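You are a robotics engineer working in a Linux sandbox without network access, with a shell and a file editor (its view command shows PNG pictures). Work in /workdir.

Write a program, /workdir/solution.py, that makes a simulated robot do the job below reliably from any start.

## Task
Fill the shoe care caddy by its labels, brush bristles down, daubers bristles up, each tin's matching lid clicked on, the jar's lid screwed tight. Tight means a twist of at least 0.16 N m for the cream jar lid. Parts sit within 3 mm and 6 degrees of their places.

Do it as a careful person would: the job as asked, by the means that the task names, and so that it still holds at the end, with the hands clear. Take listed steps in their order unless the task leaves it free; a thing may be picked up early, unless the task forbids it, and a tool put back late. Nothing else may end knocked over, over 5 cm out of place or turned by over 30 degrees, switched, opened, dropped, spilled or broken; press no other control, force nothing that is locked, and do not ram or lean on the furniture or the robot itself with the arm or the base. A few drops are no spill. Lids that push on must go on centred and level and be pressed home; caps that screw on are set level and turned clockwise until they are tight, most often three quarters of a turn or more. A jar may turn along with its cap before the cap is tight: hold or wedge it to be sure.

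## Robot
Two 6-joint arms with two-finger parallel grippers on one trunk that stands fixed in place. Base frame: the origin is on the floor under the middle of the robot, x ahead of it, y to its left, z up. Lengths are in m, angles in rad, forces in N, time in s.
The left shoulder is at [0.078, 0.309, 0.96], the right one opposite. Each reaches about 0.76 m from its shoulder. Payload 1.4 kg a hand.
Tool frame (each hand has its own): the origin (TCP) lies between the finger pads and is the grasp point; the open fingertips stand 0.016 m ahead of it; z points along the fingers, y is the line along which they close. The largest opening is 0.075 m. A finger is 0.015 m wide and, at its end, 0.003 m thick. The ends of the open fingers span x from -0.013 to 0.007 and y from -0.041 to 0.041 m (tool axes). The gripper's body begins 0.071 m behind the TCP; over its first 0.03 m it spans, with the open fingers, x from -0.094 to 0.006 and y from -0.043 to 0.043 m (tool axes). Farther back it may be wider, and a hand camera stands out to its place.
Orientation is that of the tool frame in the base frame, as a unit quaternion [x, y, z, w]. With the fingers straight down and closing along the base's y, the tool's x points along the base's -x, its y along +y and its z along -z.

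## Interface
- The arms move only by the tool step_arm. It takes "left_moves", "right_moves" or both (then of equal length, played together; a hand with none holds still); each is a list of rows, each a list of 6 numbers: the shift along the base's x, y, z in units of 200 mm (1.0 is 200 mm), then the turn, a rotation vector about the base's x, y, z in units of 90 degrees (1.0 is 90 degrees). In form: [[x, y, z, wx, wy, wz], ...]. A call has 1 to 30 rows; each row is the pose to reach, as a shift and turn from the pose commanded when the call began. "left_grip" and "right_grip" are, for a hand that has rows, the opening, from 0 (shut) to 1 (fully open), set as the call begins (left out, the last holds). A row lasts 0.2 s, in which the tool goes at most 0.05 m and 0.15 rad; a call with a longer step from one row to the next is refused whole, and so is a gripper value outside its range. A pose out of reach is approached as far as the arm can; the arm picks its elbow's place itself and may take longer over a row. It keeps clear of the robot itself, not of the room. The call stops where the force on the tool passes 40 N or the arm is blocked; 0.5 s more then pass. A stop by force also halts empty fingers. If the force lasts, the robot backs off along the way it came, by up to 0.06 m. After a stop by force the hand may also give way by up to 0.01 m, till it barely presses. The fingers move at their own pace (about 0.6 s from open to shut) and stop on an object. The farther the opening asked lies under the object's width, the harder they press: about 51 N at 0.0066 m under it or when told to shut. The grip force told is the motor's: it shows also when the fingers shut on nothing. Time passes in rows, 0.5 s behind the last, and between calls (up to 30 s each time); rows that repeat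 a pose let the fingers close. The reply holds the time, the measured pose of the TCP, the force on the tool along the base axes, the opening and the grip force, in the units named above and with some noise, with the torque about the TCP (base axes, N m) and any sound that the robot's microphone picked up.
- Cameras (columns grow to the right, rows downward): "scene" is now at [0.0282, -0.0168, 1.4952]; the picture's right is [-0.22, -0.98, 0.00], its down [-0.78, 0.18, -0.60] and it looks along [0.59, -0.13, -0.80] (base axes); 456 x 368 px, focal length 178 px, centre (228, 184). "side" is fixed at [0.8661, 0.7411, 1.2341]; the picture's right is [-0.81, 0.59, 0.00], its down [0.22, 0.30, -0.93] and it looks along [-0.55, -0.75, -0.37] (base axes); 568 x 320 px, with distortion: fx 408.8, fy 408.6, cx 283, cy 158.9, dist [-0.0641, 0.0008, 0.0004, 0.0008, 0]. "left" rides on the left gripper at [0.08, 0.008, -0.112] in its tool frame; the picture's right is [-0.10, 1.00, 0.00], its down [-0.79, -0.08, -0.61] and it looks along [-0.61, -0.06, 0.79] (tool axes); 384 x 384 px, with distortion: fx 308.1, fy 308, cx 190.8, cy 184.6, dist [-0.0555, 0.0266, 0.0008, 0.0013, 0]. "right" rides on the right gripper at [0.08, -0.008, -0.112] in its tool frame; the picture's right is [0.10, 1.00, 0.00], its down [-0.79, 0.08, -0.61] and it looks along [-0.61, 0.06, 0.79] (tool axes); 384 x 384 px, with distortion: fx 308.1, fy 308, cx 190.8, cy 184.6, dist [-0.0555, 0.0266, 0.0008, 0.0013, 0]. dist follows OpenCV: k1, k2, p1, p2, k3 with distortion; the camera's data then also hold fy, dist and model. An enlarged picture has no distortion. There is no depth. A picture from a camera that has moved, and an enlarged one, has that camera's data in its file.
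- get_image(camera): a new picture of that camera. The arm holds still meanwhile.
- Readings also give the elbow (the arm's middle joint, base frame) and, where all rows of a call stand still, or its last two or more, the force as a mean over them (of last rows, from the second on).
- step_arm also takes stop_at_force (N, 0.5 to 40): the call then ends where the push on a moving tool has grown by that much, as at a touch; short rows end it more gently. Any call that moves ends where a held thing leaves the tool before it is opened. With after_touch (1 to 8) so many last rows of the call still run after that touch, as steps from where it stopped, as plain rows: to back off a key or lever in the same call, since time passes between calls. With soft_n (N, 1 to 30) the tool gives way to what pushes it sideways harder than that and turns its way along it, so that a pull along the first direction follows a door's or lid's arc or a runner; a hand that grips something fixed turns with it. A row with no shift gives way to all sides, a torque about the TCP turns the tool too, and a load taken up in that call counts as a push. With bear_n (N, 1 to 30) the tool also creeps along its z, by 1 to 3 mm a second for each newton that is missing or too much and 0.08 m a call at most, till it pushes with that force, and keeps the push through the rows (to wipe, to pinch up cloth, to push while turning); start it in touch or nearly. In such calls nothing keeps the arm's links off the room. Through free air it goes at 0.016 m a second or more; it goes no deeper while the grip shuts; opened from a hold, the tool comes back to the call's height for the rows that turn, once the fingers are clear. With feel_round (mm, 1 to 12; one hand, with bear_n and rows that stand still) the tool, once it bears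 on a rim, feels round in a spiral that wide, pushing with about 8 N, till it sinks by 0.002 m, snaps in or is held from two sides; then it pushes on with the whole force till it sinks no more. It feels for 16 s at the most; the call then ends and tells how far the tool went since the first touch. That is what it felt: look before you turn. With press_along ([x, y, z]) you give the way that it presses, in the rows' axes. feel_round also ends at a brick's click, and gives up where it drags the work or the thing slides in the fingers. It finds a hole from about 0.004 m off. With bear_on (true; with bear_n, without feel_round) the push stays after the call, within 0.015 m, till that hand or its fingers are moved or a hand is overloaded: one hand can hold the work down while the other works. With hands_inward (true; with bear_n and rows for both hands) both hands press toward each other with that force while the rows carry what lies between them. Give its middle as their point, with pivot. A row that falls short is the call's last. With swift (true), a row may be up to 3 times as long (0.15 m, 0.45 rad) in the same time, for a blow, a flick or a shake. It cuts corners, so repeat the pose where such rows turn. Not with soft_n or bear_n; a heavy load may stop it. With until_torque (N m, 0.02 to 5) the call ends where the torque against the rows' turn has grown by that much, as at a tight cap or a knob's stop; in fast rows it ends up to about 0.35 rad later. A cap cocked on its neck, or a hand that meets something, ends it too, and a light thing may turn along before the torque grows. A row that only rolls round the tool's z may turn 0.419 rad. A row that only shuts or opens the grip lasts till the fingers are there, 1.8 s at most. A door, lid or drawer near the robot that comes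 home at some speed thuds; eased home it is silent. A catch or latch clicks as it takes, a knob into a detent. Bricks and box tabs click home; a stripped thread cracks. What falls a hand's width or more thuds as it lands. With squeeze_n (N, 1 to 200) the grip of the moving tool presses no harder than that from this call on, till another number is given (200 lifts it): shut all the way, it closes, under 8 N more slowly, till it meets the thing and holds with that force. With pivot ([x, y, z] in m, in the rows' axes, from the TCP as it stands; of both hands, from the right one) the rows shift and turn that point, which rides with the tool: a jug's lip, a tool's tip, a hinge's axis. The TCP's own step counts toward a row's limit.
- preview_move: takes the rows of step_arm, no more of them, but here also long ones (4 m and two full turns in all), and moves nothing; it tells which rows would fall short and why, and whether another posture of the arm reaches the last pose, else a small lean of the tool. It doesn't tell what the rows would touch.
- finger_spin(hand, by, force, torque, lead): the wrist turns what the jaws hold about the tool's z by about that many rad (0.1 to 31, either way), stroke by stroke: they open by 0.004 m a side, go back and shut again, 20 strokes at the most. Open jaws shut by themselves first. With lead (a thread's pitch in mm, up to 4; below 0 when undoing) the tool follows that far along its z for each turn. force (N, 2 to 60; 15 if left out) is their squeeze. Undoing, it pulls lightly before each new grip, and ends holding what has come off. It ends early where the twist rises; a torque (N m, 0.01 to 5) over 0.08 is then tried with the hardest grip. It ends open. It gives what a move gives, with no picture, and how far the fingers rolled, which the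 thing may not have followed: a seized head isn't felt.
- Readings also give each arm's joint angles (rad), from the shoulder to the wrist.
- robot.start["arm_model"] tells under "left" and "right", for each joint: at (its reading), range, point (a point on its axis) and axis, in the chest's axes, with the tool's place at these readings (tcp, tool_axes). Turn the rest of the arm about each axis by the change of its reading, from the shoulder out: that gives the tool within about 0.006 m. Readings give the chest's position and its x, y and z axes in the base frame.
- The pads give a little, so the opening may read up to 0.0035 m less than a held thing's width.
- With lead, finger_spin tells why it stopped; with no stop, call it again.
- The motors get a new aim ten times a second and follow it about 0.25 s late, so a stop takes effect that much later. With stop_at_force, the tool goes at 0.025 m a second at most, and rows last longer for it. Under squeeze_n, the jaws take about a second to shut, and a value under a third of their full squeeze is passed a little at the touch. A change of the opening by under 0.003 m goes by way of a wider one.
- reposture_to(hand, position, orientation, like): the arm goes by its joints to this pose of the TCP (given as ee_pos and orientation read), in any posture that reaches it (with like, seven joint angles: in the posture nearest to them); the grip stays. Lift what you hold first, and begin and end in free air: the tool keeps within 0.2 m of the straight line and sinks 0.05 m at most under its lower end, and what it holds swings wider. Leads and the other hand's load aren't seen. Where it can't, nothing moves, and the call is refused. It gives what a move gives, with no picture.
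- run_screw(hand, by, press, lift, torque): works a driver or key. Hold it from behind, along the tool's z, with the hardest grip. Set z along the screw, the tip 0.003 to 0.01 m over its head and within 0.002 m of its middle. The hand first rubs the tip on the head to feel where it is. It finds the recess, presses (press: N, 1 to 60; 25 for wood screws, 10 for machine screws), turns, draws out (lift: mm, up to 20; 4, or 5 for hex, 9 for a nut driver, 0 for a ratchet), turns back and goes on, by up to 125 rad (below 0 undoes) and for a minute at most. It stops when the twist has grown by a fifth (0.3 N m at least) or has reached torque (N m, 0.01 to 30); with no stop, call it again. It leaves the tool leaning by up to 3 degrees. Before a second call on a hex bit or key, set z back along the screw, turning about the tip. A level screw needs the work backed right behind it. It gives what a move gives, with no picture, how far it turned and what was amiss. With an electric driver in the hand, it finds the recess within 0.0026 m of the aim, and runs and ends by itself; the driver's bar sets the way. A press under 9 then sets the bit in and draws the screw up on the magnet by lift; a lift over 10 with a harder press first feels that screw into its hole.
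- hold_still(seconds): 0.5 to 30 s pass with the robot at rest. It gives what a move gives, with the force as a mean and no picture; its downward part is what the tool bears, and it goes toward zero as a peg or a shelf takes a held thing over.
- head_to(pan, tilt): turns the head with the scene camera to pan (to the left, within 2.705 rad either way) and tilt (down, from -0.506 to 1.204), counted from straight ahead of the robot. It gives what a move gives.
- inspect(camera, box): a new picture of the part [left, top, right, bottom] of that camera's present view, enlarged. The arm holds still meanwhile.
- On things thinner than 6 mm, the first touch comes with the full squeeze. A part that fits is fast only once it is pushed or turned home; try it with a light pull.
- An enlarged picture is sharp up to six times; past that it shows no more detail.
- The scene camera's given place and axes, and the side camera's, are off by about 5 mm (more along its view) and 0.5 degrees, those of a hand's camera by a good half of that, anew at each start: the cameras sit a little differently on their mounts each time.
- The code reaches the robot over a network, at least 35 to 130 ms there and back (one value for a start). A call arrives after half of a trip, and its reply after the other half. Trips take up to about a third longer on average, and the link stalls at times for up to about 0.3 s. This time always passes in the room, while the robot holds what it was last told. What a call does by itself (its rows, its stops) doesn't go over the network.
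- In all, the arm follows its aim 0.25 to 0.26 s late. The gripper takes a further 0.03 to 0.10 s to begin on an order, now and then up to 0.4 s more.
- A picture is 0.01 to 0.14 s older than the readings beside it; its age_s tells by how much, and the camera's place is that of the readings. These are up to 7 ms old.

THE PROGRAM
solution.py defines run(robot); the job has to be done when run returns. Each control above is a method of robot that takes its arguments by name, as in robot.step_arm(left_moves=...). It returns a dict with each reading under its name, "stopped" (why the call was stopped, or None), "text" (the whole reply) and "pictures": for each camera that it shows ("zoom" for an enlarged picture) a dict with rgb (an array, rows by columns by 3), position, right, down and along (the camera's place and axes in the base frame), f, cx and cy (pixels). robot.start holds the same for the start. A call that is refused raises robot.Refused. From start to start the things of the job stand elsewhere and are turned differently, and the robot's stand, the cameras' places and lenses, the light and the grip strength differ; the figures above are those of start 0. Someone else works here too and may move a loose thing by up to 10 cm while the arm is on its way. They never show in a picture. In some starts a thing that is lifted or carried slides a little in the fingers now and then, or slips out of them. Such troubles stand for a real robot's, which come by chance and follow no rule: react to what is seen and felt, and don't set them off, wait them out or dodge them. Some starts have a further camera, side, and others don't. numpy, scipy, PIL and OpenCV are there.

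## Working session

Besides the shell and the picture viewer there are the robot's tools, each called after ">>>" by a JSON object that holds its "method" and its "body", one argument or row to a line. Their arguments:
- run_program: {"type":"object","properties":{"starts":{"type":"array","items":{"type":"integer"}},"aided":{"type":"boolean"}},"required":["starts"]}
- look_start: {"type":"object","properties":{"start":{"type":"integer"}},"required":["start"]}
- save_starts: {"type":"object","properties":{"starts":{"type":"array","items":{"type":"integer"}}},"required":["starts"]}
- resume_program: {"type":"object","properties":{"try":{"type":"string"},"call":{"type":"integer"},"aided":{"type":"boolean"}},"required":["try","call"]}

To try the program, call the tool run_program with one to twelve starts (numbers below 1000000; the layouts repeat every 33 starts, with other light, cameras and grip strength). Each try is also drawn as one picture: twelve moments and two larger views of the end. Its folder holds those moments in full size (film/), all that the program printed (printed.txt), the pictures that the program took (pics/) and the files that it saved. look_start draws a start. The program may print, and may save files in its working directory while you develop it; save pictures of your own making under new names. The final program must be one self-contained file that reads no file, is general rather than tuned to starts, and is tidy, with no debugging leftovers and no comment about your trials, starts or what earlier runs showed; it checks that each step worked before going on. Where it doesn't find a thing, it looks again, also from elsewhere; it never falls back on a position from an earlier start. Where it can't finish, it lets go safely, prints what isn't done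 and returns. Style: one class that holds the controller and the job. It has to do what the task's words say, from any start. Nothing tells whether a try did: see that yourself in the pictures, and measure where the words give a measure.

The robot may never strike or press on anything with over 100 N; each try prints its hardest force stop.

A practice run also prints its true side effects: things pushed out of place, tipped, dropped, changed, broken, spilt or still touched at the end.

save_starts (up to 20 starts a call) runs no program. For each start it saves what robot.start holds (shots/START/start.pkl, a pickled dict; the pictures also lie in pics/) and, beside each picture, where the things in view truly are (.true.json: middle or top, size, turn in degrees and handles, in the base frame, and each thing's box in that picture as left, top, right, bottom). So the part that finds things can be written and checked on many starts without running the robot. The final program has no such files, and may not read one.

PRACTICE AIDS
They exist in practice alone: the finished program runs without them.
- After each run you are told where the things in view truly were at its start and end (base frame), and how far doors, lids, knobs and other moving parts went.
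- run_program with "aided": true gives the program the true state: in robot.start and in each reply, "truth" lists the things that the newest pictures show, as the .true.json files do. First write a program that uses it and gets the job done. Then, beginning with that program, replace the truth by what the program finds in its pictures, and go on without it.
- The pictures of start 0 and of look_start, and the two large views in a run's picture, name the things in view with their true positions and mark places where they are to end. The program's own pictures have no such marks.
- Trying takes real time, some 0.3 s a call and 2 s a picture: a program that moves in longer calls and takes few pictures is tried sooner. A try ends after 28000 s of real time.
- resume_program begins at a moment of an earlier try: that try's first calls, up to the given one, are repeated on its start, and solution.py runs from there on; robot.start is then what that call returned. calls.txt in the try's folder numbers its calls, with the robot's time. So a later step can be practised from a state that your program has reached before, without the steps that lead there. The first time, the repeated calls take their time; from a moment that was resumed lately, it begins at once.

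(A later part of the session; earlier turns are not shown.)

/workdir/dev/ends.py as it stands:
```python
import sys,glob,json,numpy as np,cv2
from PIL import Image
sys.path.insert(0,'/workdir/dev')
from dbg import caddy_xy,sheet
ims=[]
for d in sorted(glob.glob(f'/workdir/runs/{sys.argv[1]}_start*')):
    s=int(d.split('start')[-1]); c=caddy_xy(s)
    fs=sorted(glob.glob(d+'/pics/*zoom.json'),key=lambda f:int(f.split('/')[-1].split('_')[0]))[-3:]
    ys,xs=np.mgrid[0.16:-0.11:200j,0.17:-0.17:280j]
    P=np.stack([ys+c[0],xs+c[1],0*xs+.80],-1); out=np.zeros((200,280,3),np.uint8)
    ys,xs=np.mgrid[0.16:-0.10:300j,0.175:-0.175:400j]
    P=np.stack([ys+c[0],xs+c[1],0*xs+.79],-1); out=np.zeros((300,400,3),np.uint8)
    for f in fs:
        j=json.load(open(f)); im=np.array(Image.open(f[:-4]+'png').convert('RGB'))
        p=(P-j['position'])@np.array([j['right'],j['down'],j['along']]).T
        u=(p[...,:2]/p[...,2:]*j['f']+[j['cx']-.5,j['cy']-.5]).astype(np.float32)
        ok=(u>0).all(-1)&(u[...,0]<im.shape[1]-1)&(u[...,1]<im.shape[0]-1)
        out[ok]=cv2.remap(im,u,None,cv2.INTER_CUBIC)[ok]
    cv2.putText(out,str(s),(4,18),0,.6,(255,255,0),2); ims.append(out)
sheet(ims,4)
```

>>> {"method": "run_program", "body": {
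  "starts": [1123,1124,1125,1126,1127,1128,1129,1130,1131,1132,1133,1134],
  "aided": false
}}

```text
start 1123: the program ran to its end; ended at 1149 s after 659 calls; force stops 0; side effects: none; picture: runs/060_start1123/film.png
truly, at the start (base frame, m): black wax tin middle [0.476, 0.211, 0.775], turned -36.0 degrees; brown wax tin middle [0.493, 0.324, 0.775], turned 178.0 degrees; red wax tin middle [0.571, 0.212, 0.775], turned 151.0 degrees; shoe cream jar middle [0.585, 0.383, 0.781], turned -127.0 degrees; horsehair brush middle [0.58, -0.365, 0.779], turned 0.0 degrees; suede block middle [0.524, -0.434, 0.778], turned -116.0 degrees; black dauber middle [0.545, 0.14, 0.811], turned -90.0 degrees; white dauber middle [0.451, 0.143, 0.811], turned -4.0 degrees; black wax lid middle [0.595, -0.285, 0.769], turned -90.0 degrees; brown wax lid middle [0.387, -0.346, 0.769], turned -86.0 degrees; red wax lid middle [0.453, -0.433, 0.769], turned 26.0 degrees; cream jar lid middle [0.376, 0.266, 0.767], turned -133.0 degrees
truly, at the end (base frame, m): black wax tin middle [0.5, 0.061, 0.785], turned -98.0 degrees; brown wax tin middle [0.5, -0.013, 0.785], turned 152.0 degrees; red wax tin middle [0.5, -0.087, 0.785], turned 149.0 degrees; shoe cream jar middle [0.499, -0.16, 0.797], turned 59.0 degrees; horsehair brush middle [0.601, 0.032, 0.789], turned 90.0 degrees; suede block middle [0.6, -0.07, 0.788], turned -90.0 degrees; black dauber middle [0.601, -0.124, 0.821], turned -123.0 degrees; white dauber middle [0.602, -0.174, 0.821], turned -32.0 degrees; black wax lid middle [0.5, 0.061, 0.794], turned -29.0 degrees; brown wax lid middle [0.5, -0.013, 0.794], turned -41.0 degrees; red wax lid middle [0.5, -0.087, 0.794], turned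 104.0 degrees; cream jar lid middle [0.499, -0.16, 0.819], turned -131.0 degrees; measuring jug middle [0.2, -0.88, 0.872], turned 110.0 degrees; sponge middle [0.03, -0.85, 0.816]
truly, parts that move: spray trigger turns from 0 (shut) to 20 (open) degrees: -0 at the start, -0 to -0 on the way, -0 at the end
The caddy is filled and all lids are on.

start 1124: the program ran to its end; ended at 1182 s after 629 calls; force stops 0; side effects: none; picture: runs/060_start1124/film.png
truly, at the start (base frame, m): black wax tin middle [0.346, 0.057, 0.775], turned 103.0 degrees; brown wax tin middle [0.465, 0.195, 0.775], turned -90.0 degrees; red wax tin middle [0.54, 0.105, 0.775], turned -90.0 degrees; shoe cream jar middle [0.541, 0.245, 0.787], turned -85.0 degrees; horsehair brush middle [0.552, -0.496, 0.779], turned -110.0 degrees; suede block middle [0.319, -0.165, 0.774], turned 42.0 degrees; black dauber middle [0.495, 0.04, 0.811], turned -90.0 degrees; white dauber middle [0.43, 0.04, 0.811], turned -90.0 degrees; black wax lid middle [0.528, -0.379, 0.769], turned -45.0 degrees; brown wax lid middle [0.335, -0.388, 0.769], turned -7.0 degrees; red wax lid middle [0.414, -0.54, 0.769], turned 67.0 degrees; cream jar lid middle [0.326, 0.203, 0.767], turned -68.0 degrees; shoe care work board middle [0.465, -0.15, 0.768], turned -90.0 degrees; shoe care caddy middle [0.485, -0.15, 0.782], turned -90.0 degrees
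truly, at the end (base frame, m): black wax tin middle [0.449, -0.039, 0.785], turned 42.0 degrees; brown wax tin middle [0.45, -0.114, 0.785], turned -125.0 degrees; red wax tin middle [0.449, -0.188, 0.785], turned -120.0 degrees; shoe cream jar middle [0.449, -0.261, 0.797], turned 159.0 degrees; horsehair brush middle [0.548, -0.067, 0.789], turned -91.0 degrees; suede block middle [0.549, -0.171, 0.788], turned -90.0 degrees; black dauber middle [0.551, -0.224, 0.821], turned -121.0 degrees; white dauber middle [0.551, -0.274, 0.821], turned -122.0 degrees; black wax lid middle [0.449, -0.039, 0.794], turned 30.0 degrees; brown wax lid middle [0.45, -0.114, 0.794], turned 23.0 degrees; red wax lid middle [0.449, -0.188, 0.794], turned 127.0 degrees; cream jar lid middle [0.449, -0.261, 0.819], turned -46.0 degrees
truly, parts that move: spray trigger turns from 0 (shut) to 20 (open) degrees: -0 at the start, -0 to -0 on the way, -0 at the end
The caddy is filled and all lids are on.

start 1125: the program ran to its end; ended at 1079 s after 592 calls; force stops 0; side effects: none; picture: runs/060_start1125/film.png
truly, at the start (base frame, m): black wax tin middle [0.316, 0.099, 0.775], turned -11.0 degrees; brown wax tin middle [0.364, 0.274, 0.771], turned 45.0 degrees; red wax tin middle [0.426, 0.119, 0.775], turned 89.0 degrees; shoe cream jar middle [0.448, 0.233, 0.787], turned -59.0 degrees; horsehair brush middle [0.438, -0.499, 0.779], turned -72.0 degrees; suede block middle [0.255, -0.542, 0.778], turned 139.0 degrees; black dauber middle [0.395, 0.04, 0.811], turned -90.0 degrees; white dauber middle [0.282, 0.033, 0.811], turned 179.0 degrees; black wax lid middle [0.445, -0.385, 0.769], turned -90.0 degrees; brown wax lid middle [0.219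, -0.32, 0.765], turned -163.0 degrees; red wax lid middle [0.345, -0.496, 0.769], turned 35.0 degrees; cream jar lid middle [0.241, 0.271, 0.764], turned -61.0 degrees; shoe care caddy middle [0.385, -0.15, 0.782], turned -90.0 degrees; shoe care work board middle [0.365, -0.15, 0.768], turned -90.0 degrees; lower side post middle [0.634, 0.042, 0.832], turned -88.0 degrees; loose side post middle [0.661, -0.105, 0.926], turned -112.0 degrees
truly, at the end (base frame, m): black wax tin middle [0.349, -0.04, 0.785], turned -70.0 degrees; brown wax tin middle [0.349, -0.114, 0.785], turned -142.0 degrees; red wax tin middle [0.348, -0.188, 0.785], turned 58.0 degrees; shoe cream jar middle [0.349, -0.26, 0.797], turned 168.0 degrees; horsehair brush middle [0.451, -0.066, 0.789], turned 90.0 degrees; suede block middle [0.449, -0.172, 0.788], turned -90.0 degrees; black dauber middle [0.451, -0.224, 0.821], turned -105.0 degrees; white dauber middle [0.451, -0.274, 0.821], turned 165.0 degrees; black wax lid middle [0.349, -0.04, 0.794], turned 60.0 degrees; brown wax lid middle [0.349, -0.114, 0.794], turned -12.0 degrees; red wax lid middle [0.348, -0.188, 0.794], turned 95.0 degrees; cream jar lid middle [0.349, -0.26, 0.819], turned 4.0 degrees; spray trigger middle [0.622, -0.562, 0.948], turned to -0.0 degrees (shut 0.0, open 20.0)
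truly, parts that move: spray trigger turns from 0 (shut) to 20 (open) degrees: -0 at the start, -0 to -0 on the way, -0 at the end
The caddy is filled and all lids are on.

start 1126: the program ran to its end; ended at 1009 s after 581 calls; force stops 0; side effects: none; picture: runs/060_start1126/film.png
truly, at the start (base frame, m): black wax tin middle [0.305, 0.21, 0.775], turned 3.0 degrees; brown wax tin middle [0.396, 0.312, 0.775], turned 2.0 degrees; red wax tin middle [0.478, 0.209, 0.775], turned 100.0 degrees; shoe cream jar middle [0.5, 0.295, 0.787], turned -90.0 degrees; horsehair brush middle [0.447, -0.432, 0.779], turned 57.0 degrees; suede block middle [0.407, -0.315, 0.778], turned -164.0 degrees; black dauber middle [0.445, 0.14, 0.811], turned -90.0 degrees; white dauber middle [0.38, 0.14, 0.811], turned -90.0 degrees; black wax lid middle [0.495, -0.285, 0.769], turned -90.0 degrees; brown wax lid middle [0.268, -0.25, 0.765], turned 71.0 degrees; red wax lid middle [0.278, -0.369, 0.768], turned -102.0 degrees; cream jar lid middle [0.31, 0.355, 0.769], turned -104.0 degrees; shoe care caddy middle [0.435, -0.05, 0.782], turned -90.0 degrees; shoe care work board middle [0.415, -0.05, 0.768], turned -90.0 degrees; lower side post middle [0.691, -0.1, 0.832], turned -88.0 degrees; loose side post middle [0.711, -0.005, 0.926], turned -112.0 degrees
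truly, at the end (base frame, m): black wax tin middle [0.4, 0.061, 0.785], turned -40.0 degrees; brown wax tin middle [0.4, -0.012, 0.785], turned -35.0 degrees; red wax tin middle [0.399, -0.087, 0.785], turned 42.0 degrees; shoe cream jar middle [0.4, -0.161, 0.797], turned 123.0 degrees; horsehair brush middle [0.5, 0.034, 0.789], turned 90.0 degrees; suede block middle [0.499, -0.071, 0.788], turned -90.0 degrees; black dauber middle [0.501, -0.124, 0.821], turned -105.0 degrees; white dauber middle [0.501, -0.174, 0.821], turned -165.0 degrees; black wax lid middle [0.4, 0.061, 0.794], turned -31.0 degrees; brown wax lid middle [0.4, -0.012, 0.794], turned 30.0 degrees; red wax lid middle [0.399, -0.087, 0.794], turned 3.0 degrees; cream jar lid middle [0.4, -0.161, 0.819], turned -132.0 degrees; measuring jug middle [0.1, -0.88, 0.872], turned 110.0 degrees
The caddy is filled and all lids are on.

start 1127: the program ran to its end; ended at 1225 s after 685 calls; force stops 0; side effects: none; picture: runs/060_start1127/film.png
truly, at the start (base frame, m): black wax tin middle [0.29, 0.155, 0.775], turned -90.0 degrees; brown wax tin middle [0.357, 0.306, 0.775], turned -134.0 degrees; red wax tin middle [0.44, 0.155, 0.775], turned -90.0 degrees; shoe cream jar middle [0.45, 0.284, 0.787], turned 113.0 degrees; horsehair brush middle [0.445, -0.439, 0.779], turned 93.0 degrees; suede block middle [0.516, -0.133, 0.767], turned 100.0 degrees; black dauber middle [0.37, 0.103, 0.811], turned 13.0 degrees; white dauber middle [0.33, 0.09, 0.811], turned -90.0 degrees; black wax lid middle [0.445, -0.335, 0.769], turned -90.0 degrees; brown wax lid middle [0.312, -0.313, 0.769], turned -124.0 degrees; red wax lid middle [0.255, -0.42, 0.769], turned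 -138.0 degrees; cream jar lid middle [0.254, 0.306, 0.769], turned -122.0 degrees; spray trigger middle [0.622, -0.512, 0.948], turned to -0.0 degrees (shut 0.0, open 20.0); shoe care work board middle [0.365, -0.1, 0.768], turned -90.0 degrees; shoe cleaner spray bottle middle [0.596, -0.514, 0.872], turned -174.0 degrees; shoe care caddy middle [0.385, -0.1, 0.782], turned -90.0 degrees
truly, at the end (base frame, m): black wax tin middle [0.349, 0.009, 0.785], turned 167.0 degrees; brown wax tin middle [0.349, -0.065, 0.785], turned 166.0 degrees; red wax tin middle [0.349, -0.139, 0.785], turned -118.0 degrees; shoe cream jar middle [0.35, -0.212, 0.797], turned -34.0 degrees; horsehair brush middle [0.45, -0.02, 0.789], turned -90.0 degrees; suede block middle [0.45, -0.122, 0.788], turned 90.0 degrees; black dauber middle [0.452, -0.175, 0.821], turned -16.0 degrees; white dauber middle [0.452, -0.225, 0.821], turned -58.0 degrees; black wax lid middle [0.349, 0.009, 0.794], turned 15.0 degrees; brown wax lid middle [0.349, -0.065, 0.794], turned -33.0 degrees; red wax lid middle [0.349, -0.139, 0.794], turned -50.0 degrees; cream jar lid middle [0.35, -0.212, 0.819], turned 106.0 degrees; spray trigger middle [0.622, -0.512, 0.948], turned to -0.0 degrees (shut 0.0, open 20.0)
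truly, parts that move: spray trigger turns from 0 (shut) to 20 (open) degrees: -0 at the start, -0 to -0 on the way, -0 at the end
The caddy is filled and all lids are on.

start 1128: the program ran to its end; ended at 986 s after 560 calls; force stops 0; side effects: none; picture: runs/060_start1128/film.png
truly, at the start (base frame, m): black wax tin middle [0.323, 0.147, 0.772], turned -118.0 degrees; brown wax tin middle [0.465, 0.245, 0.775], turned -90.0 degrees; red wax tin middle [0.54, 0.155, 0.775], turned -90.0 degrees; shoe cream jar middle [0.552, 0.285, 0.787], turned 170.0 degrees; horsehair brush middle [0.463, -0.482, 0.779], turned -5.0 degrees; suede block middle [0.564, -0.445, 0.778], turned 135.0 degrees; black dauber middle [0.458, 0.131, 0.811], turned 178.0 degrees; white dauber middle [0.43, 0.09, 0.811], turned -90.0 degrees; black wax lid middle [0.545, -0.335, 0.769], turned -90.0 degrees; brown wax lid middle [0.327, -0.288, 0.767], turned 27.0 degrees; red wax lid middle [0.344, -0.442, 0.769], turned -86.0 degrees; cream jar lid middle [0.346, 0.294, 0.769], turned 72.0 degrees; shoe care caddy middle [0.485, -0.1, 0.782], turned -90.0 degrees; shoe care work board middle [0.465, -0.1, 0.768], turned -90.0 degrees
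truly, at the end (base frame, m): black wax tin middle [0.45, 0.012, 0.785], turned 90.0 degrees; brown wax tin middle [0.449, -0.062, 0.785], turned -135.0 degrees; red wax tin middle [0.45, -0.137, 0.785], turned -135.0 degrees; shoe cream jar middle [0.449, -0.211, 0.797], turned 10.0 degrees; horsehair brush middle [0.55, -0.016, 0.789], turned 90.0 degrees; suede block middle [0.55, -0.12, 0.788], turned -90.0 degrees; black dauber middle [0.551, -0.174, 0.821], turned 132.0 degrees; white dauber middle [0.552, -0.224, 0.821], turned -122.0 degrees; black wax lid middle [0.45, 0.012, 0.794], turned -45.0 degrees; brown wax lid middle [0.449, -0.062, 0.794], turned 158.0 degrees; red wax lid middle [0.45, -0.137, 0.794], turned -57.0 degrees; cream jar lid middle [0.449, -0.211, 0.819], turned 16.0 degrees
truly, parts that move: spray trigger turns from 0 (shut) to 20 (open) degrees: -0 at the start, -0 to -0 on the way, -0 at the end
The caddy is filled and all lids are on.

start 1129: the program ran to its end; ended at 1069 s after 587 calls; force stops 0; side effects: none; picture: runs/060_start1129/film.png
truly, at the start (base frame, m): black wax tin middle [0.39, 0.105, 0.775], turned -90.0 degrees; brown wax tin middle [0.467, 0.22, 0.775], turned 94.0 degrees; red wax tin middle [0.54, 0.105, 0.775], turned -90.0 degrees; shoe cream jar middle [0.552, 0.319, 0.772], turned 2.0 degrees; horsehair brush middle [0.53, -0.465, 0.779], turned 0.0 degrees; suede block middle [0.493, -0.518, 0.778], turned -61.0 degrees; black dauber middle [0.495, 0.04, 0.811], turned -90.0 degrees; white dauber middle [0.475, 0.085, 0.811], turned 144.0 degrees; black wax lid middle [0.545, -0.385, 0.769], turned -90.0 degrees; brown wax lid middle [0.357, -0.404, 0.769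], turned -132.0 degrees; red wax lid middle [0.367, -0.499, 0.769], turned 105.0 degrees; cream jar lid middle [0.323, 0.152, 0.766], turned -2.0 degrees; shoe care caddy middle [0.485, -0.15, 0.782], turned -90.0 degrees; shoe care work board middle [0.465, -0.15, 0.768], turned -90.0 degrees
truly, at the end (base frame, m): black wax tin middle [0.449, -0.04, 0.785], turned -116.0 degrees; brown wax tin middle [0.449, -0.114, 0.785], turned 52.0 degrees; red wax tin middle [0.448, -0.187, 0.785], turned -46.0 degrees; shoe cream jar middle [0.448, -0.261, 0.797], turned -99.0 degrees; horsehair brush middle [0.55, -0.068, 0.789], turned 90.0 degrees; suede block middle [0.549, -0.171, 0.788], turned 91.0 degrees; black dauber middle [0.551, -0.224, 0.821], turned -164.0 degrees; white dauber middle [0.551, -0.274, 0.821], turned 99.0 degrees; black wax lid middle [0.449, -0.04, 0.794], turned 61.0 degrees; brown wax lid middle [0.449, -0.114, 0.794], turned -43.0 degrees; red wax lid middle [0.448, -0.187, 0.794], turned 148.0 degrees; cream jar lid middle [0.448, -0.261, 0.819], turned -135.0 degrees
truly, parts that move: spray trigger turns from 0 (shut) to 20 (open) degrees: -0 at the start, -0 to -0 on the way, -0 at the end
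The caddy is filled and all lids are on.

start 1130: the program ran to its end; ended at 1217 s after 663 calls; force stops 0; side effects: none; picture: runs/060_start1130/film.png
truly, at the start (base frame, m): black wax tin middle [0.362, 0.155, 0.775], turned -120.0 degrees; brown wax tin middle [0.411, 0.286, 0.775], turned -163.0 degrees; red wax tin middle [0.469, 0.165, 0.775], turned 19.0 degrees; shoe cream jar middle [0.492, 0.334, 0.781], turned 151.0 degrees; horsehair brush middle [0.502, -0.485, 0.779], turned 79.0 degrees; suede block middle [0.26, -0.099, 0.772], turned -158.0 degrees; black dauber middle [0.445, 0.09, 0.811], turned -90.0 degrees; white dauber middle [0.337, 0.09, 0.811], turned -81.0 degrees; black wax lid middle [0.495, -0.335, 0.769], turned -90.0 degrees; brown wax lid middle [0.278, -0.39, 0.768], turned 36.0 degrees; red wax lid middle [0.363, -0.516, 0.767], turned -129.0 degrees; cream jar lid middle [0.317, 0.274, 0.769], turned -91.0 degrees; shoe care caddy middle [0.435, -0.1, 0.782], turned -90.0 degrees; shoe care work board middle [0.415, -0.1, 0.768], turned -90.0 degrees; loose side post middle [0.711, -0.055, 0.926], turned -112.0 degrees; lower side post middle [0.691, -0.15, 0.832], turned -88.0 degrees
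truly, at the end (base frame, m): black wax tin middle [0.4, 0.009, 0.785], turned 96.0 degrees; brown wax tin middle [0.399, -0.064, 0.785], turned 148.0 degrees; red wax tin middle [0.4, -0.138, 0.785], turned -17.0 degrees; shoe cream jar middle [0.399, -0.211, 0.797], turned -84.0 degrees; horsehair brush middle [0.501, -0.017, 0.789], turned -90.0 degrees; suede block middle [0.5, -0.122, 0.788], turned -91.0 degrees; black dauber middle [0.502, -0.175, 0.821], turned -120.0 degrees; white dauber middle [0.501, -0.225, 0.821], turned -51.0 degrees; black wax lid middle [0.4, 0.009, 0.794], turned 60.0 degrees; brown wax lid middle [0.399, -0.064, 0.794], turned -26.0 degrees; red wax lid middle [0.4, -0.138, 0.794], turned -35.0 degrees; cream jar lid middle [0.399, -0.211, 0.819], turned -84.0 degrees
truly, parts that move: spray trigger turns from 0 (shut) to 20 (open) degrees: -0 at the start, -0 to -0 on the way, -0 at the end
The caddy is filled and all lids are on.

start 1131: the program ran to its end; ended at 1115 s after 602 calls; force stops 0; side effects: none; picture: runs/060_start1131/film.png
truly, at the start (base frame, m): black wax tin middle [0.288, 0.191, 0.775], turned -58.0 degrees; brown wax tin middle [0.381, 0.243, 0.775], turned -108.0 degrees; red wax tin middle [0.49, 0.205, 0.775], turned -90.0 degrees; shoe cream jar middle [0.495, 0.337, 0.787], turned -69.0 degrees; horsehair brush middle [0.48, -0.365, 0.779], turned 0.0 degrees; suede block middle [0.298, -0.186, 0.778], turned 24.0 degrees; black dauber middle [0.419, 0.14, 0.811], turned 101.0 degrees; white dauber middle [0.38, 0.14, 0.811], turned -90.0 degrees; black wax lid middle [0.495, -0.285, 0.769], turned -90.0 degrees; brown wax lid middle [0.315, -0.301, 0.769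], turned 65.0 degrees; red wax lid middle [0.336, -0.429, 0.769], turned -133.0 degrees; cream jar lid middle [0.265, 0.281, 0.764], turned -110.0 degrees; shoe care work board middle [0.415, -0.05, 0.768], turned -90.0 degrees; shoe care caddy middle [0.435, -0.05, 0.782], turned -90.0 degrees; lower side post middle [0.684, 0.142, 0.832], turned -88.0 degrees; loose side post middle [0.711, -0.005, 0.926], turned -112.0 degrees
truly, at the end (base frame, m): black wax tin middle [0.399, 0.061, 0.785], turned 2.0 degrees; brown wax tin middle [0.399, -0.014, 0.785], turned -140.0 degrees; red wax tin middle [0.399, -0.087, 0.785], turned -133.0 degrees; shoe cream jar middle [0.399, -0.161, 0.797], turned 178.0 degrees; horsehair brush middle [0.5, 0.034, 0.789], turned 90.0 degrees; suede block middle [0.499, -0.071, 0.788], turned 90.0 degrees; black dauber middle [0.501, -0.124, 0.821], turned 42.0 degrees; white dauber middle [0.501, -0.174, 0.821], turned -165.0 degrees; black wax lid middle [0.399, 0.061, 0.794], turned 137.0 degrees; brown wax lid middle [0.399, -0.014, 0.794], turned 94.0 degrees; red wax lid middle [0.399, -0.087, 0.794], turned -58.0 degrees; cream jar lid middle [0.399, -0.161, 0.819], turned -18.0 degrees; measuring jug middle [0.1, -0.88, 0.872], turned 110.0 degrees
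The caddy is filled and all lids are on.

start 1132: the program ran to its end; ended at 1169 s after 626 calls; force stops 0; side effects: none; picture: runs/060_start1132/film.png
truly, at the start (base frame, m): black wax tin middle [0.233, 0.175, 0.775], turned 49.0 degrees; brown wax tin middle [0.335, 0.377, 0.77], turned 22.0 degrees; red wax tin middle [0.422, 0.226, 0.775], turned -155.0 degrees; shoe cream jar middle [0.425, 0.385, 0.776], turned 94.0 degrees; horsehair brush middle [0.433, -0.387, 0.779], turned -46.0 degrees; suede block middle [0.518, -0.043, 0.767], turned 170.0 degrees; black dauber middle [0.373, 0.116, 0.811], turned -113.0 degrees; white dauber middle [0.33, 0.14, 0.811], turned -90.0 degrees; black wax lid middle [0.43, -0.258, 0.769], turned -67.0 degrees; brown wax lid middle [0.222, -0.232, 0.766], turned 71.0 degrees; red wax lid middle [0.266, -0.376, 0.769], turned -128.0 degrees; cream jar lid middle [0.28, 0.295, 0.769], turned -90.0 degrees; shoe care caddy middle [0.385, -0.05, 0.782], turned -90.0 degrees; shoe care work board middle [0.365, -0.05, 0.768], turned -90.0 degrees; loose side post middle [0.661, -0.005, 0.926], turned -112.0 degrees; lower side post middle [0.634, 0.142, 0.832], turned -88.0 degrees
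truly, at the end (base frame, m): black wax tin middle [0.35, 0.061, 0.785], turned -70.0 degrees; brown wax tin middle [0.35, -0.014, 0.785], turned -113.0 degrees; red wax tin middle [0.349, -0.088, 0.785], turned -124.0 degrees; shoe cream jar middle [0.35, -0.161, 0.797], turned -81.0 degrees; horsehair brush middle [0.451, 0.031, 0.789], turned 90.0 degrees; suede block middle [0.45, -0.072, 0.788], turned 90.0 degrees; black dauber middle [0.452, -0.124, 0.821], turned -128.0 degrees; white dauber middle [0.452, -0.174, 0.821], turned 166.0 degrees; black wax lid middle [0.35, 0.061, 0.794], turned 159.0 degrees; brown wax lid middle [0.35, -0.014, 0.794], turned 115.0 degrees; red wax lid middle [0.349, -0.088, 0.794], turned -53.0 degrees; cream jar lid middle [0.35, -0.161, 0.819], turned 155.0 degrees; spray trigger middle [0.622, -0.462, 0.948], turned to -0.0 degrees (shut 0.0, open 20.0)
truly, parts that move: spray trigger turns from 0 (shut) to 20 (open) degrees: -0 at the start, -0 to -0 on the way, -0 at the end
The caddy is filled and all lids are on.

start 1133: the program ran to its end; ended at 981 s after 544 calls; force stops 1, the hardest at 40 N; side effects: none; picture: runs/060_start1133/film.png
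truly, at the start (base frame, m): black wax tin middle [0.299, 0.123, 0.775], turned -50.0 degrees; brown wax tin middle [0.42, 0.294, 0.775], turned -1.0 degrees; red wax tin middle [0.492, 0.19, 0.775], turned -158.0 degrees; shoe cream jar middle [0.49, 0.286, 0.787], turned 21.0 degrees; horsehair brush middle [0.48, -0.415, 0.779], turned 0.0 degrees; suede block middle [0.419, -0.348, 0.778], turned 110.0 degrees; black dauber middle [0.445, 0.09, 0.811], turned -90.0 degrees; white dauber middle [0.38, 0.09, 0.811], turned -90.0 degrees; black wax lid middle [0.495, -0.335, 0.769], turned -90.0 degrees; brown wax lid middle [0.309, -0.309, 0.769], turned -72.0 degrees; red wax lid middle [0.334, -0.455, 0.769], turned 120.0 degrees; cream jar lid middle [0.274, 0.255, 0.766], turned -133.0 degrees; shoe care caddy middle [0.435, -0.1, 0.782], turned -90.0 degrees; shoe care work board middle [0.415, -0.1, 0.768], turned -90.0 degrees; loose side post middle [0.711, -0.055, 0.926], turned -112.0 degrees; lower side post middle [0.691, -0.15, 0.832], turned -88.0 degrees
truly, at the end (base frame, m): black wax tin middle [0.399, 0.011, 0.785], turned 8.0 degrees; brown wax tin middle [0.399, -0.063, 0.785], turned -45.0 degrees; red wax tin middle [0.399, -0.138, 0.785], turned 137.0 degrees; shoe cream jar middle [0.398, -0.211, 0.797], turned -138.0 degrees; horsehair brush middle [0.5, -0.017, 0.789], turned 90.0 degrees; suede block middle [0.5, -0.121, 0.788], turned -90.0 degrees; black dauber middle [0.501, -0.174, 0.821], turned -120.0 degrees; white dauber middle [0.501, -0.224, 0.821], turned -165.0 degrees; black wax lid middle [0.399, 0.011, 0.794], turned -1.0 degrees; brown wax lid middle [0.399, -0.063, 0.794], turned -13.0 degrees; red wax lid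 middle [0.399, -0.138, 0.794], turned -167.0 degrees; cream jar lid middle [0.398, -0.211, 0.819], turned 170.0 degrees
truly, parts that move: spray trigger turns from 0 (shut) to 20 (open) degrees: -0 at the start, -0 to -0 on the way, -0 at the end
The caddy is filled and all lids are on.

start 1134: the program ran to its end; ended at 974 s after 549 calls; force stops 0; side effects: none; picture: runs/060_start1134/film.png
truly, at the start (base frame, m): black wax tin middle [0.403, 0.222, 0.775], turned -24.0 degrees; brown wax tin middle [0.471, 0.344, 0.764], turned 15.0 degrees; red wax tin middle [0.54, 0.155, 0.775], turned -90.0 degrees; shoe cream jar middle [0.55, 0.245, 0.787], turned -90.0 degrees; horsehair brush middle [0.53, -0.415, 0.779], turned 0.0 degrees; suede block middle [0.501, -0.494, 0.778], turned 180.0 degrees; black dauber middle [0.459, 0.138, 0.811], turned 64.0 degrees; white dauber middle [0.43, 0.09, 0.811], turned -90.0 degrees; black wax lid middle [0.545, -0.335, 0.769], turned -90.0 degrees; brown wax lid middle [0.329, -0.242, 0.768], turned -87.0 degrees; red wax lid middle [0.378, -0.421, 0.769], turned -72.0 degrees; cream jar lid middle [0.32, 0.319, 0.764], turned -112.0 degrees; shoe care caddy middle [0.485, -0.1, 0.782], turned -90.0 degrees; shoe care work board middle [0.465, -0.1, 0.768], turned -90.0 degrees
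truly, at the end (base frame, m): black wax tin middle [0.449, 0.011, 0.785], turned -69.0 degrees; brown wax tin middle [0.448, -0.063, 0.785], turned 12.0 degrees; red wax tin middle [0.449, -0.137, 0.785], turned -134.0 degrees; shoe cream jar middle [0.448, -0.211, 0.797], turned 171.0 degrees; horsehair brush middle [0.549, -0.018, 0.789], turned 90.0 degrees; suede block middle [0.55, -0.121, 0.788], turned -90.0 degrees; black dauber middle [0.551, -0.174, 0.821], turned 33.0 degrees; white dauber middle [0.551, -0.224, 0.821], turned -122.0 degrees; black wax lid middle [0.449, 0.011, 0.794], turned 15.0 degrees; brown wax lid middle [0.448, -0.063, 0.794], turned -116.0 degrees; red wax lid middle [0.449, -0.137, 0.794], turned -28.0 degrees; cream jar lid middle [0.448, -0.211, 0.819], turned -71.0 degrees
truly, parts that move: spray trigger turns from 0 (shut) to 20 (open) degrees: -0 at the start, -0 to -0 on the way, -0 at the end
The caddy is filled and all lids are on.
```

```bash
cd /workdir; head -3 runs/060_start1133/calls.txt | cut -c1-220; grep -n -i "stop\|force" runs/060_start1133/calls.txt | cut -c1-260 | head; grep -n "reposture" runs/060_start1133/calls.txt | cut -c1-90; python dev/ends.py 060
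```

```text
1 4.3 s step_arm
2 8.4 s step_arm
3 9.6 s head_to
43:43 113.5 s reposture_to
69:69 170.7 s reposture_to
82:82 191.4 s reposture_to
116:116 245.6 s reposture_to
156:156 313.3 s reposture_to
197:197 376.2 s reposture_to
228:228 435.4 s reposture_to
261:261 484.2 s reposture_to
269:269 500.7 s reposture_to
296:296 543.3 s reposture_to
332:332 595.5 s reposture_to
369:369 673.3 s reposture_to
395:395 727.0 s reposture_to
467:467 846.1 s reposture_to
506:506 913.2 s reposture_to
```

View /workdir/v.png

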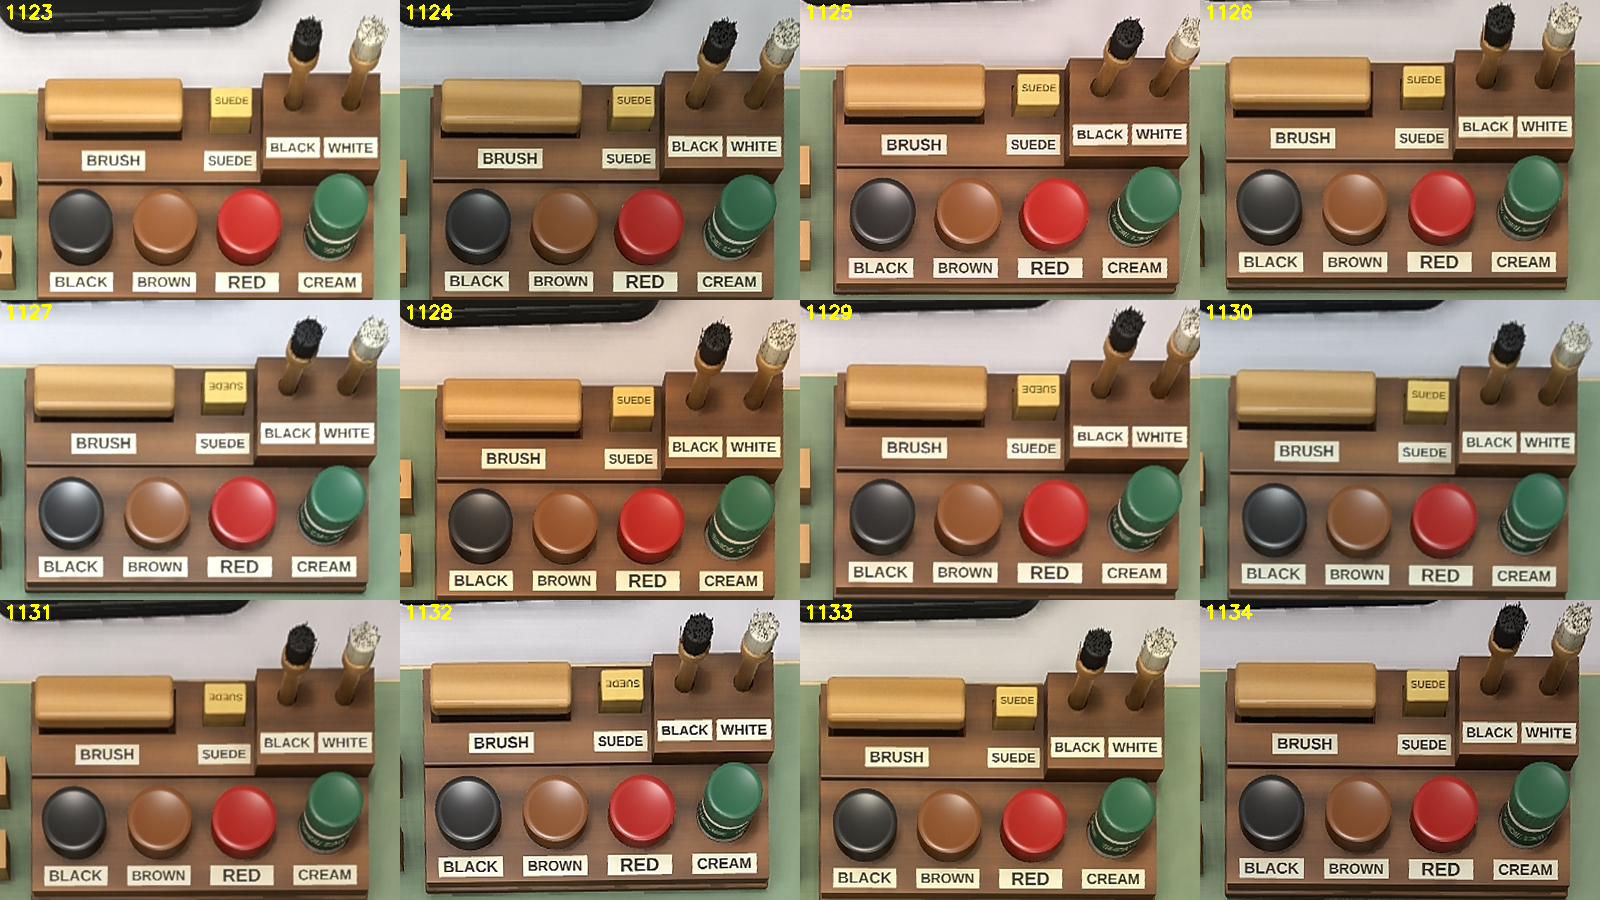

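```bash
cd /workdir && awk '{printf "%s:%s ", $1, substr($4,1,4)} END{print ""}' runs/060_start1133/calls.txt | cut -c1-6000 | tr ' ' '\n' | sed -n '36,100p;225,300p;390,470p' | tr '\n' ' '; ls runs/060_start1133/film
```

```text
36:insp 37:step 38:insp 39:step 40:insp 41:step 42:insp 43:repo 44:step 45:insp 46:step 47:step 48:step 49:step 50:step 51:step 52:step 53:step 54:hold 55:insp 56:step 57:step 58:hold 59:insp 60:step 61:step 62:step 63:hold 64:insp 65:step 66:step 67:step 68:step 69:repo 70:step 71:hold 72:hold 73:step 74:step 75:step 76:insp 77:step 78:step 79:insp 80:insp 81:insp 82:repo 83:step 84:insp 85:step 86:step 87:step 88:step 89:step 90:step 91:step 92:hold 93:insp 94:step 95:step 96:step 97:step 98:step 99:step 100:hold 225:insp 226:insp 227:insp 228:repo 229:step 230:insp 231:step 232:step 233:step 234:step 235:step 236:step 237:hold 238:insp 239:step 240:step 241:hold 242:insp 243:step 244:step 245:step 246:hold 247:insp 248:step 249:step 250:hold 251:step 252:step 253:step 254:step 255:step 256:step 257:step 258:insp 259:insp 260:insp 261:repo 262:step 263:step 264:insp 265:step 266:step 267:step 268:step 269:repo 270:step 271:step 272:step 273:hold 274:insp 275:step 276:step 277:hold 278:insp 279:step 280:step 281:hold 282:insp 283:step 284:step 285:hold 286:hold 287:step 288:step 289:step 290:insp 291:step 292:step 293:insp 294:insp 295:insp 296:repo 297:step 298:insp 299:step 300:step 390:step 391:step 392:insp 393:insp 394:insp 395:repo 396:step 397:step 398:insp 399:step 400:step 401:step 402:step 403:step 404:step 405:hold 406:insp 407:step 408:step 409:step 410:step 411:hold 412:insp 413:step 414:step 415:step 416:hold 417:step 418:step 419:step 420:step 421:step 422:step 423:step 424:step 425:step 426:step 427:step 428:step 429:step 430:step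 431:step 432:step 433:step 434:step 435:step 436:step 437:step 438:step 439:step 440:step 441:step 442:step 443:step 444:step 445:step 446:step 447:step 448:step 449:step 450:step 451:step 452:step 453:step 454:step 455:step 456:step 457:step 458:step 459:step 460:step 461:step 462:insp 463:step 464:insp 465:insp 466:insp 467:repo 468:step 469:step 470:step 00_0s.png
01_52s.png
02_96s.png
03_124s.png
04_170s.png
05_242s.png
06_308s.png
07_430s.png
08_538s.png
09_673s.png
10_927s.png
11_981s.png
```

View /workdir/runs/060_start1133/film.png

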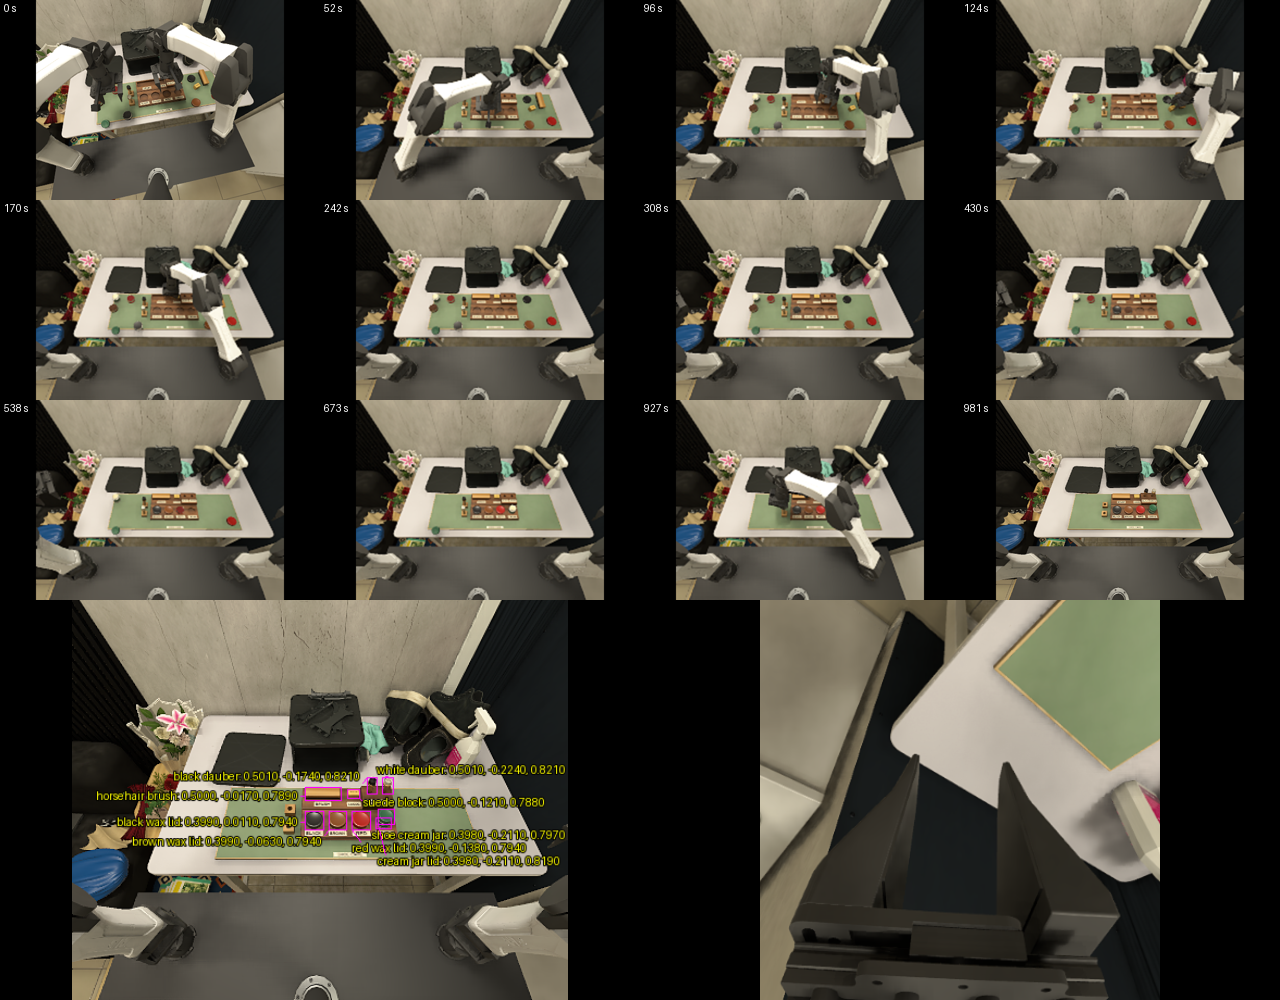

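```bash
cd /workdir && sed -n '60,76p;262,274p' runs/060_start1133/calls.txt; ls runs/060_start1133/pics | sed -n '1,400p' | grep png | tr '\n' ' ' | cut -c1-1500; cat runs/060_start1133/printed.txt
```

```text
60 143.6 s step_arm
61 144.5 s step_arm
62 145.5 s step_arm
63 146.6 s hold_still
64 146.7 s inspect
65 147.7 s step_arm
66 148.7 s step_arm
67 150.5 s step_arm
68 169.9 s step_arm
69 170.7 s reposture_to
70 172.2 s step_arm
71 173.4 s hold_still
72 174.5 s hold_still
73 175.5 s step_arm
74 176.8 s step_arm
75 179.0 s step_arm
76 179.1 s inspect
262 490.2 s step_arm
263 494.4 s step_arm
264 494.4 s inspect
265 496.7 s step_arm
266 497.6 s step_arm
267 498.7 s step_arm
268 500.0 s step_arm
269 500.7 s reposture_to
270 502.1 s step_arm
271 509.7 s step_arm
272 511.5 s step_arm
273 512.6 s hold_still
274 512.7 s inspect
000_left.png 000_right.png 000_scene.png 000_side.png 005_scene.png 006_zoom.png 007_zoom.png 008_zoom.png 009_zoom.png 013_zoom.png 016_zoom.png 018_zoom.png 021_zoom.png 024_zoom.png 027_zoom.png 029_zoom.png 032_zoom.png 038_zoom.png 040_zoom.png 043_zoom.png 046_zoom.png 048_zoom.png 051_zoom.png 053_zoom.png 057_zoom.png 069_zoom.png 074_zoom.png 079_zoom.png 094_zoom.png 098_zoom.png 099_zoom.png 100_zoom.png 103_zoom.png 114_zoom.png 122_zoom.png 132_zoom.png 136_zoom.png 137_zoom.png 138_zoom.png 144_zoom.png 156_zoom.png 162_zoom.png 165_zoom.png 175_zoom.png 180_zoom.png 181_zoom.png 182_zoom.png 185_zoom.png 195_zoom.png 205_zoom.png 209_zoom.png 212_zoom.png 224_zoom.png 225_zoom.png 226_zoom.png 229_zoom.png 239_zoom.png 244_zoom.png 253_zoom.png 258_zoom.png 259_zoom.png 260_zoom.png 263_zoom.png 272_zoom.png 276_zoom.png 281_zoom.png 293_zoom.png 294_zoom.png 295_zoom.png 299_zoom.png 310_zoom.png 314_zoom.png 318_zoom.png 326_zoom.png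 330_zoom.png 331_zoom.png 332_zoom.png 335_zoom.png 343_zoom.png 356_zoom.png 367_zoom.png 368_zoom.png 369_zoom.png 373_zoom.png 384_zoom.png 394_zoom.png 403_zoom.png 406_zoom.png 407_zoom.png 408_zoom.png 412_zoom.png 422_zoom.png 429_zoom.png 434_zoom.png 435_zoom.png 436_zoom.png 440_zoom.png 449_zoom.png 455_zoom.png 507_zoom.png 509_zoom.png 510_zoom.png 511_zoom.png 516_zoom.png 524_zoom.png 532_zoom.png 535_zoom.png 546_zoom.png 549_zoom.png 550_zoom.png 551_zoom.png 557_zoom.png 567_zoom.png 575_zoom.png 586_zoom.png 59
The caddy is filled and all lids are on.
```

```bash
cd /workdir && cmp solution.py bak/job_058.py && cat > solution.py <<'EOF'
def run(robot):
    print(robot.start['stopped'])
    print(robot.start['text'][:900])
EOF
```

```text
(no output)
```

>>> {"method": "resume_program", "body": {
  "try": "060_start1133",
  "call": 268,
  "aided": false
}}

```text
start 1133: the program ran to its end; ended at 500 s after 0 calls; force stops 1, the hardest at 40 N; side effects: wax red is still touched; picture: runs/061_start1133/film.png
truly, at the start (base frame, m): black wax tin middle [0.299, 0.123, 0.775], turned -50.0 degrees; brown wax tin middle [0.42, 0.294, 0.775], turned -1.0 degrees; red wax tin middle [0.492, 0.19, 0.775], turned -158.0 degrees; shoe cream jar middle [0.49, 0.286, 0.787], turned 21.0 degrees; horsehair brush middle [0.48, -0.415, 0.779], turned 0.0 degrees; suede block middle [0.419, -0.348, 0.778], turned 110.0 degrees; black dauber middle [0.445, 0.09, 0.811], turned -90.0 degrees; white dauber middle [0.38, 0.09, 0.811], turned -90.0 degrees; black wax lid middle [0.495, -0.335, 0.769], turned -90.0 degrees; brown wax lid middle [0.309, -0.309, 0.769], turned -72.0 degrees; red wax lid middle [0.334, -0.455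, 0.769], turned 120.0 degrees; cream jar lid middle [0.274, 0.255, 0.766], turned -133.0 degrees; shoe care caddy middle [0.435, -0.1, 0.782], turned -90.0 degrees; shoe care work board middle [0.415, -0.1, 0.768], turned -90.0 degrees; loose side post middle [0.711, -0.055, 0.926], turned -112.0 degrees; lower side post middle [0.691, -0.15, 0.832], turned -88.0 degrees
truly, at the end (base frame, m): black wax tin middle [0.398, 0.01, 0.785], turned 8.0 degrees; brown wax tin middle [0.399, -0.063, 0.785], turned -45.0 degrees; red wax tin middle [0.493, 0.19, 0.775], turned -161.0 degrees; shoe cream jar middle [0.49, 0.286, 0.787], turned 21.0 degrees; horsehair brush middle [0.5, -0.017, 0.789], turned 90.0 degrees; suede block middle [0.5, -0.121, 0.788], turned -90.0 degrees; black dauber middle [0.445, 0.09, 0.811], turned -90.0 degrees; white dauber middle [0.38, 0.09, 0.811], turned -90.0 degrees; black wax lid middle [0.398, 0.01, 0.794], turned -1.0 degrees; brown wax lid middle [0.399, -0.063, 0.794], turned -13.0 degrees; red wax lid middle [0.334, -0.455, 0.769], turned 120.0 degrees; cream jar lid middle [0.274, 0.255, 0.766], turned -133.0 degrees; spare rack shelf middle [0.69, 0.262, 0.758], turned -94.0 degrees; lower side post middle [0.684, 0.092, 0.832], turned -88.0 degrees; shoe care work board middle [0.415, -0.1, 0.768], turned -90.0 degrees; shoe care caddy middle [0.435, -0.1, 0.782], turned -90.0 degrees
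truly, parts that move: spray trigger turns from 0 (shut) to 20 (open) degrees: -0 at the start, -0 to -0 on the way, -0 at the end
stopped in row 1 (left hand): the force on the tool passed its limit at 40 N (the readings are from after the stop); the commanded pose is now the measured one
clock: 500.0
left_ee_pos: [0.4899, 0.1892, 0.7942]
left_orientation: [0.11, 0.968, -0.032, 0.221]
left_wrist_force: [0.2, -1.3, 0.1]
left_mean force: [-1.35, 0.59, 0.38]
left_moment: [0.03, 0.02, -0.03]
left_grip_width: 0.049
left_grip_force: 55.1
left_joint angles: [0.25, 0.618, 0.0, 1.808, 0.265, 1.567, 0.023]
left_elbow: [0.2276, 0.2583, 1.1782]
right_ee_pos: [0.1894, -0.5006, 1.0442]
right_orientation: [0.476, 0.871, -0.058, 0.109]
right_wrist_force: [-0.5, 0.2, -0.5]
right_mean force: [-0.88, 0.98, -1.76]
right_moment: [0.01, 0.0, 0.03]
right_grip_width: 0.0695
right_grip_force: 0.1
right_joint angles: [-1.0, -0.155, 0.0, 1.696, 1.353, 1.567, 0.002]
right_elbow: [0.0469, -0.2825, 1.2216]
left joints allow a turn about the tool's z of: [2.094, -2.094]
chest position: [-0.0001, -0.0001, 0.9599]
chest axes: [[1.0, 0.0, 0.0], [0.0, 1.0, 0.0], [0.0, 0.0, 1.0]]
head pan, tilt: [-0.002, 1.
```

```bash
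cd /workdir && cp bak/job_058.py solution.py && cmp solution.py runs/060_start1133/solution.py && echo restored
```

```text
restored
```

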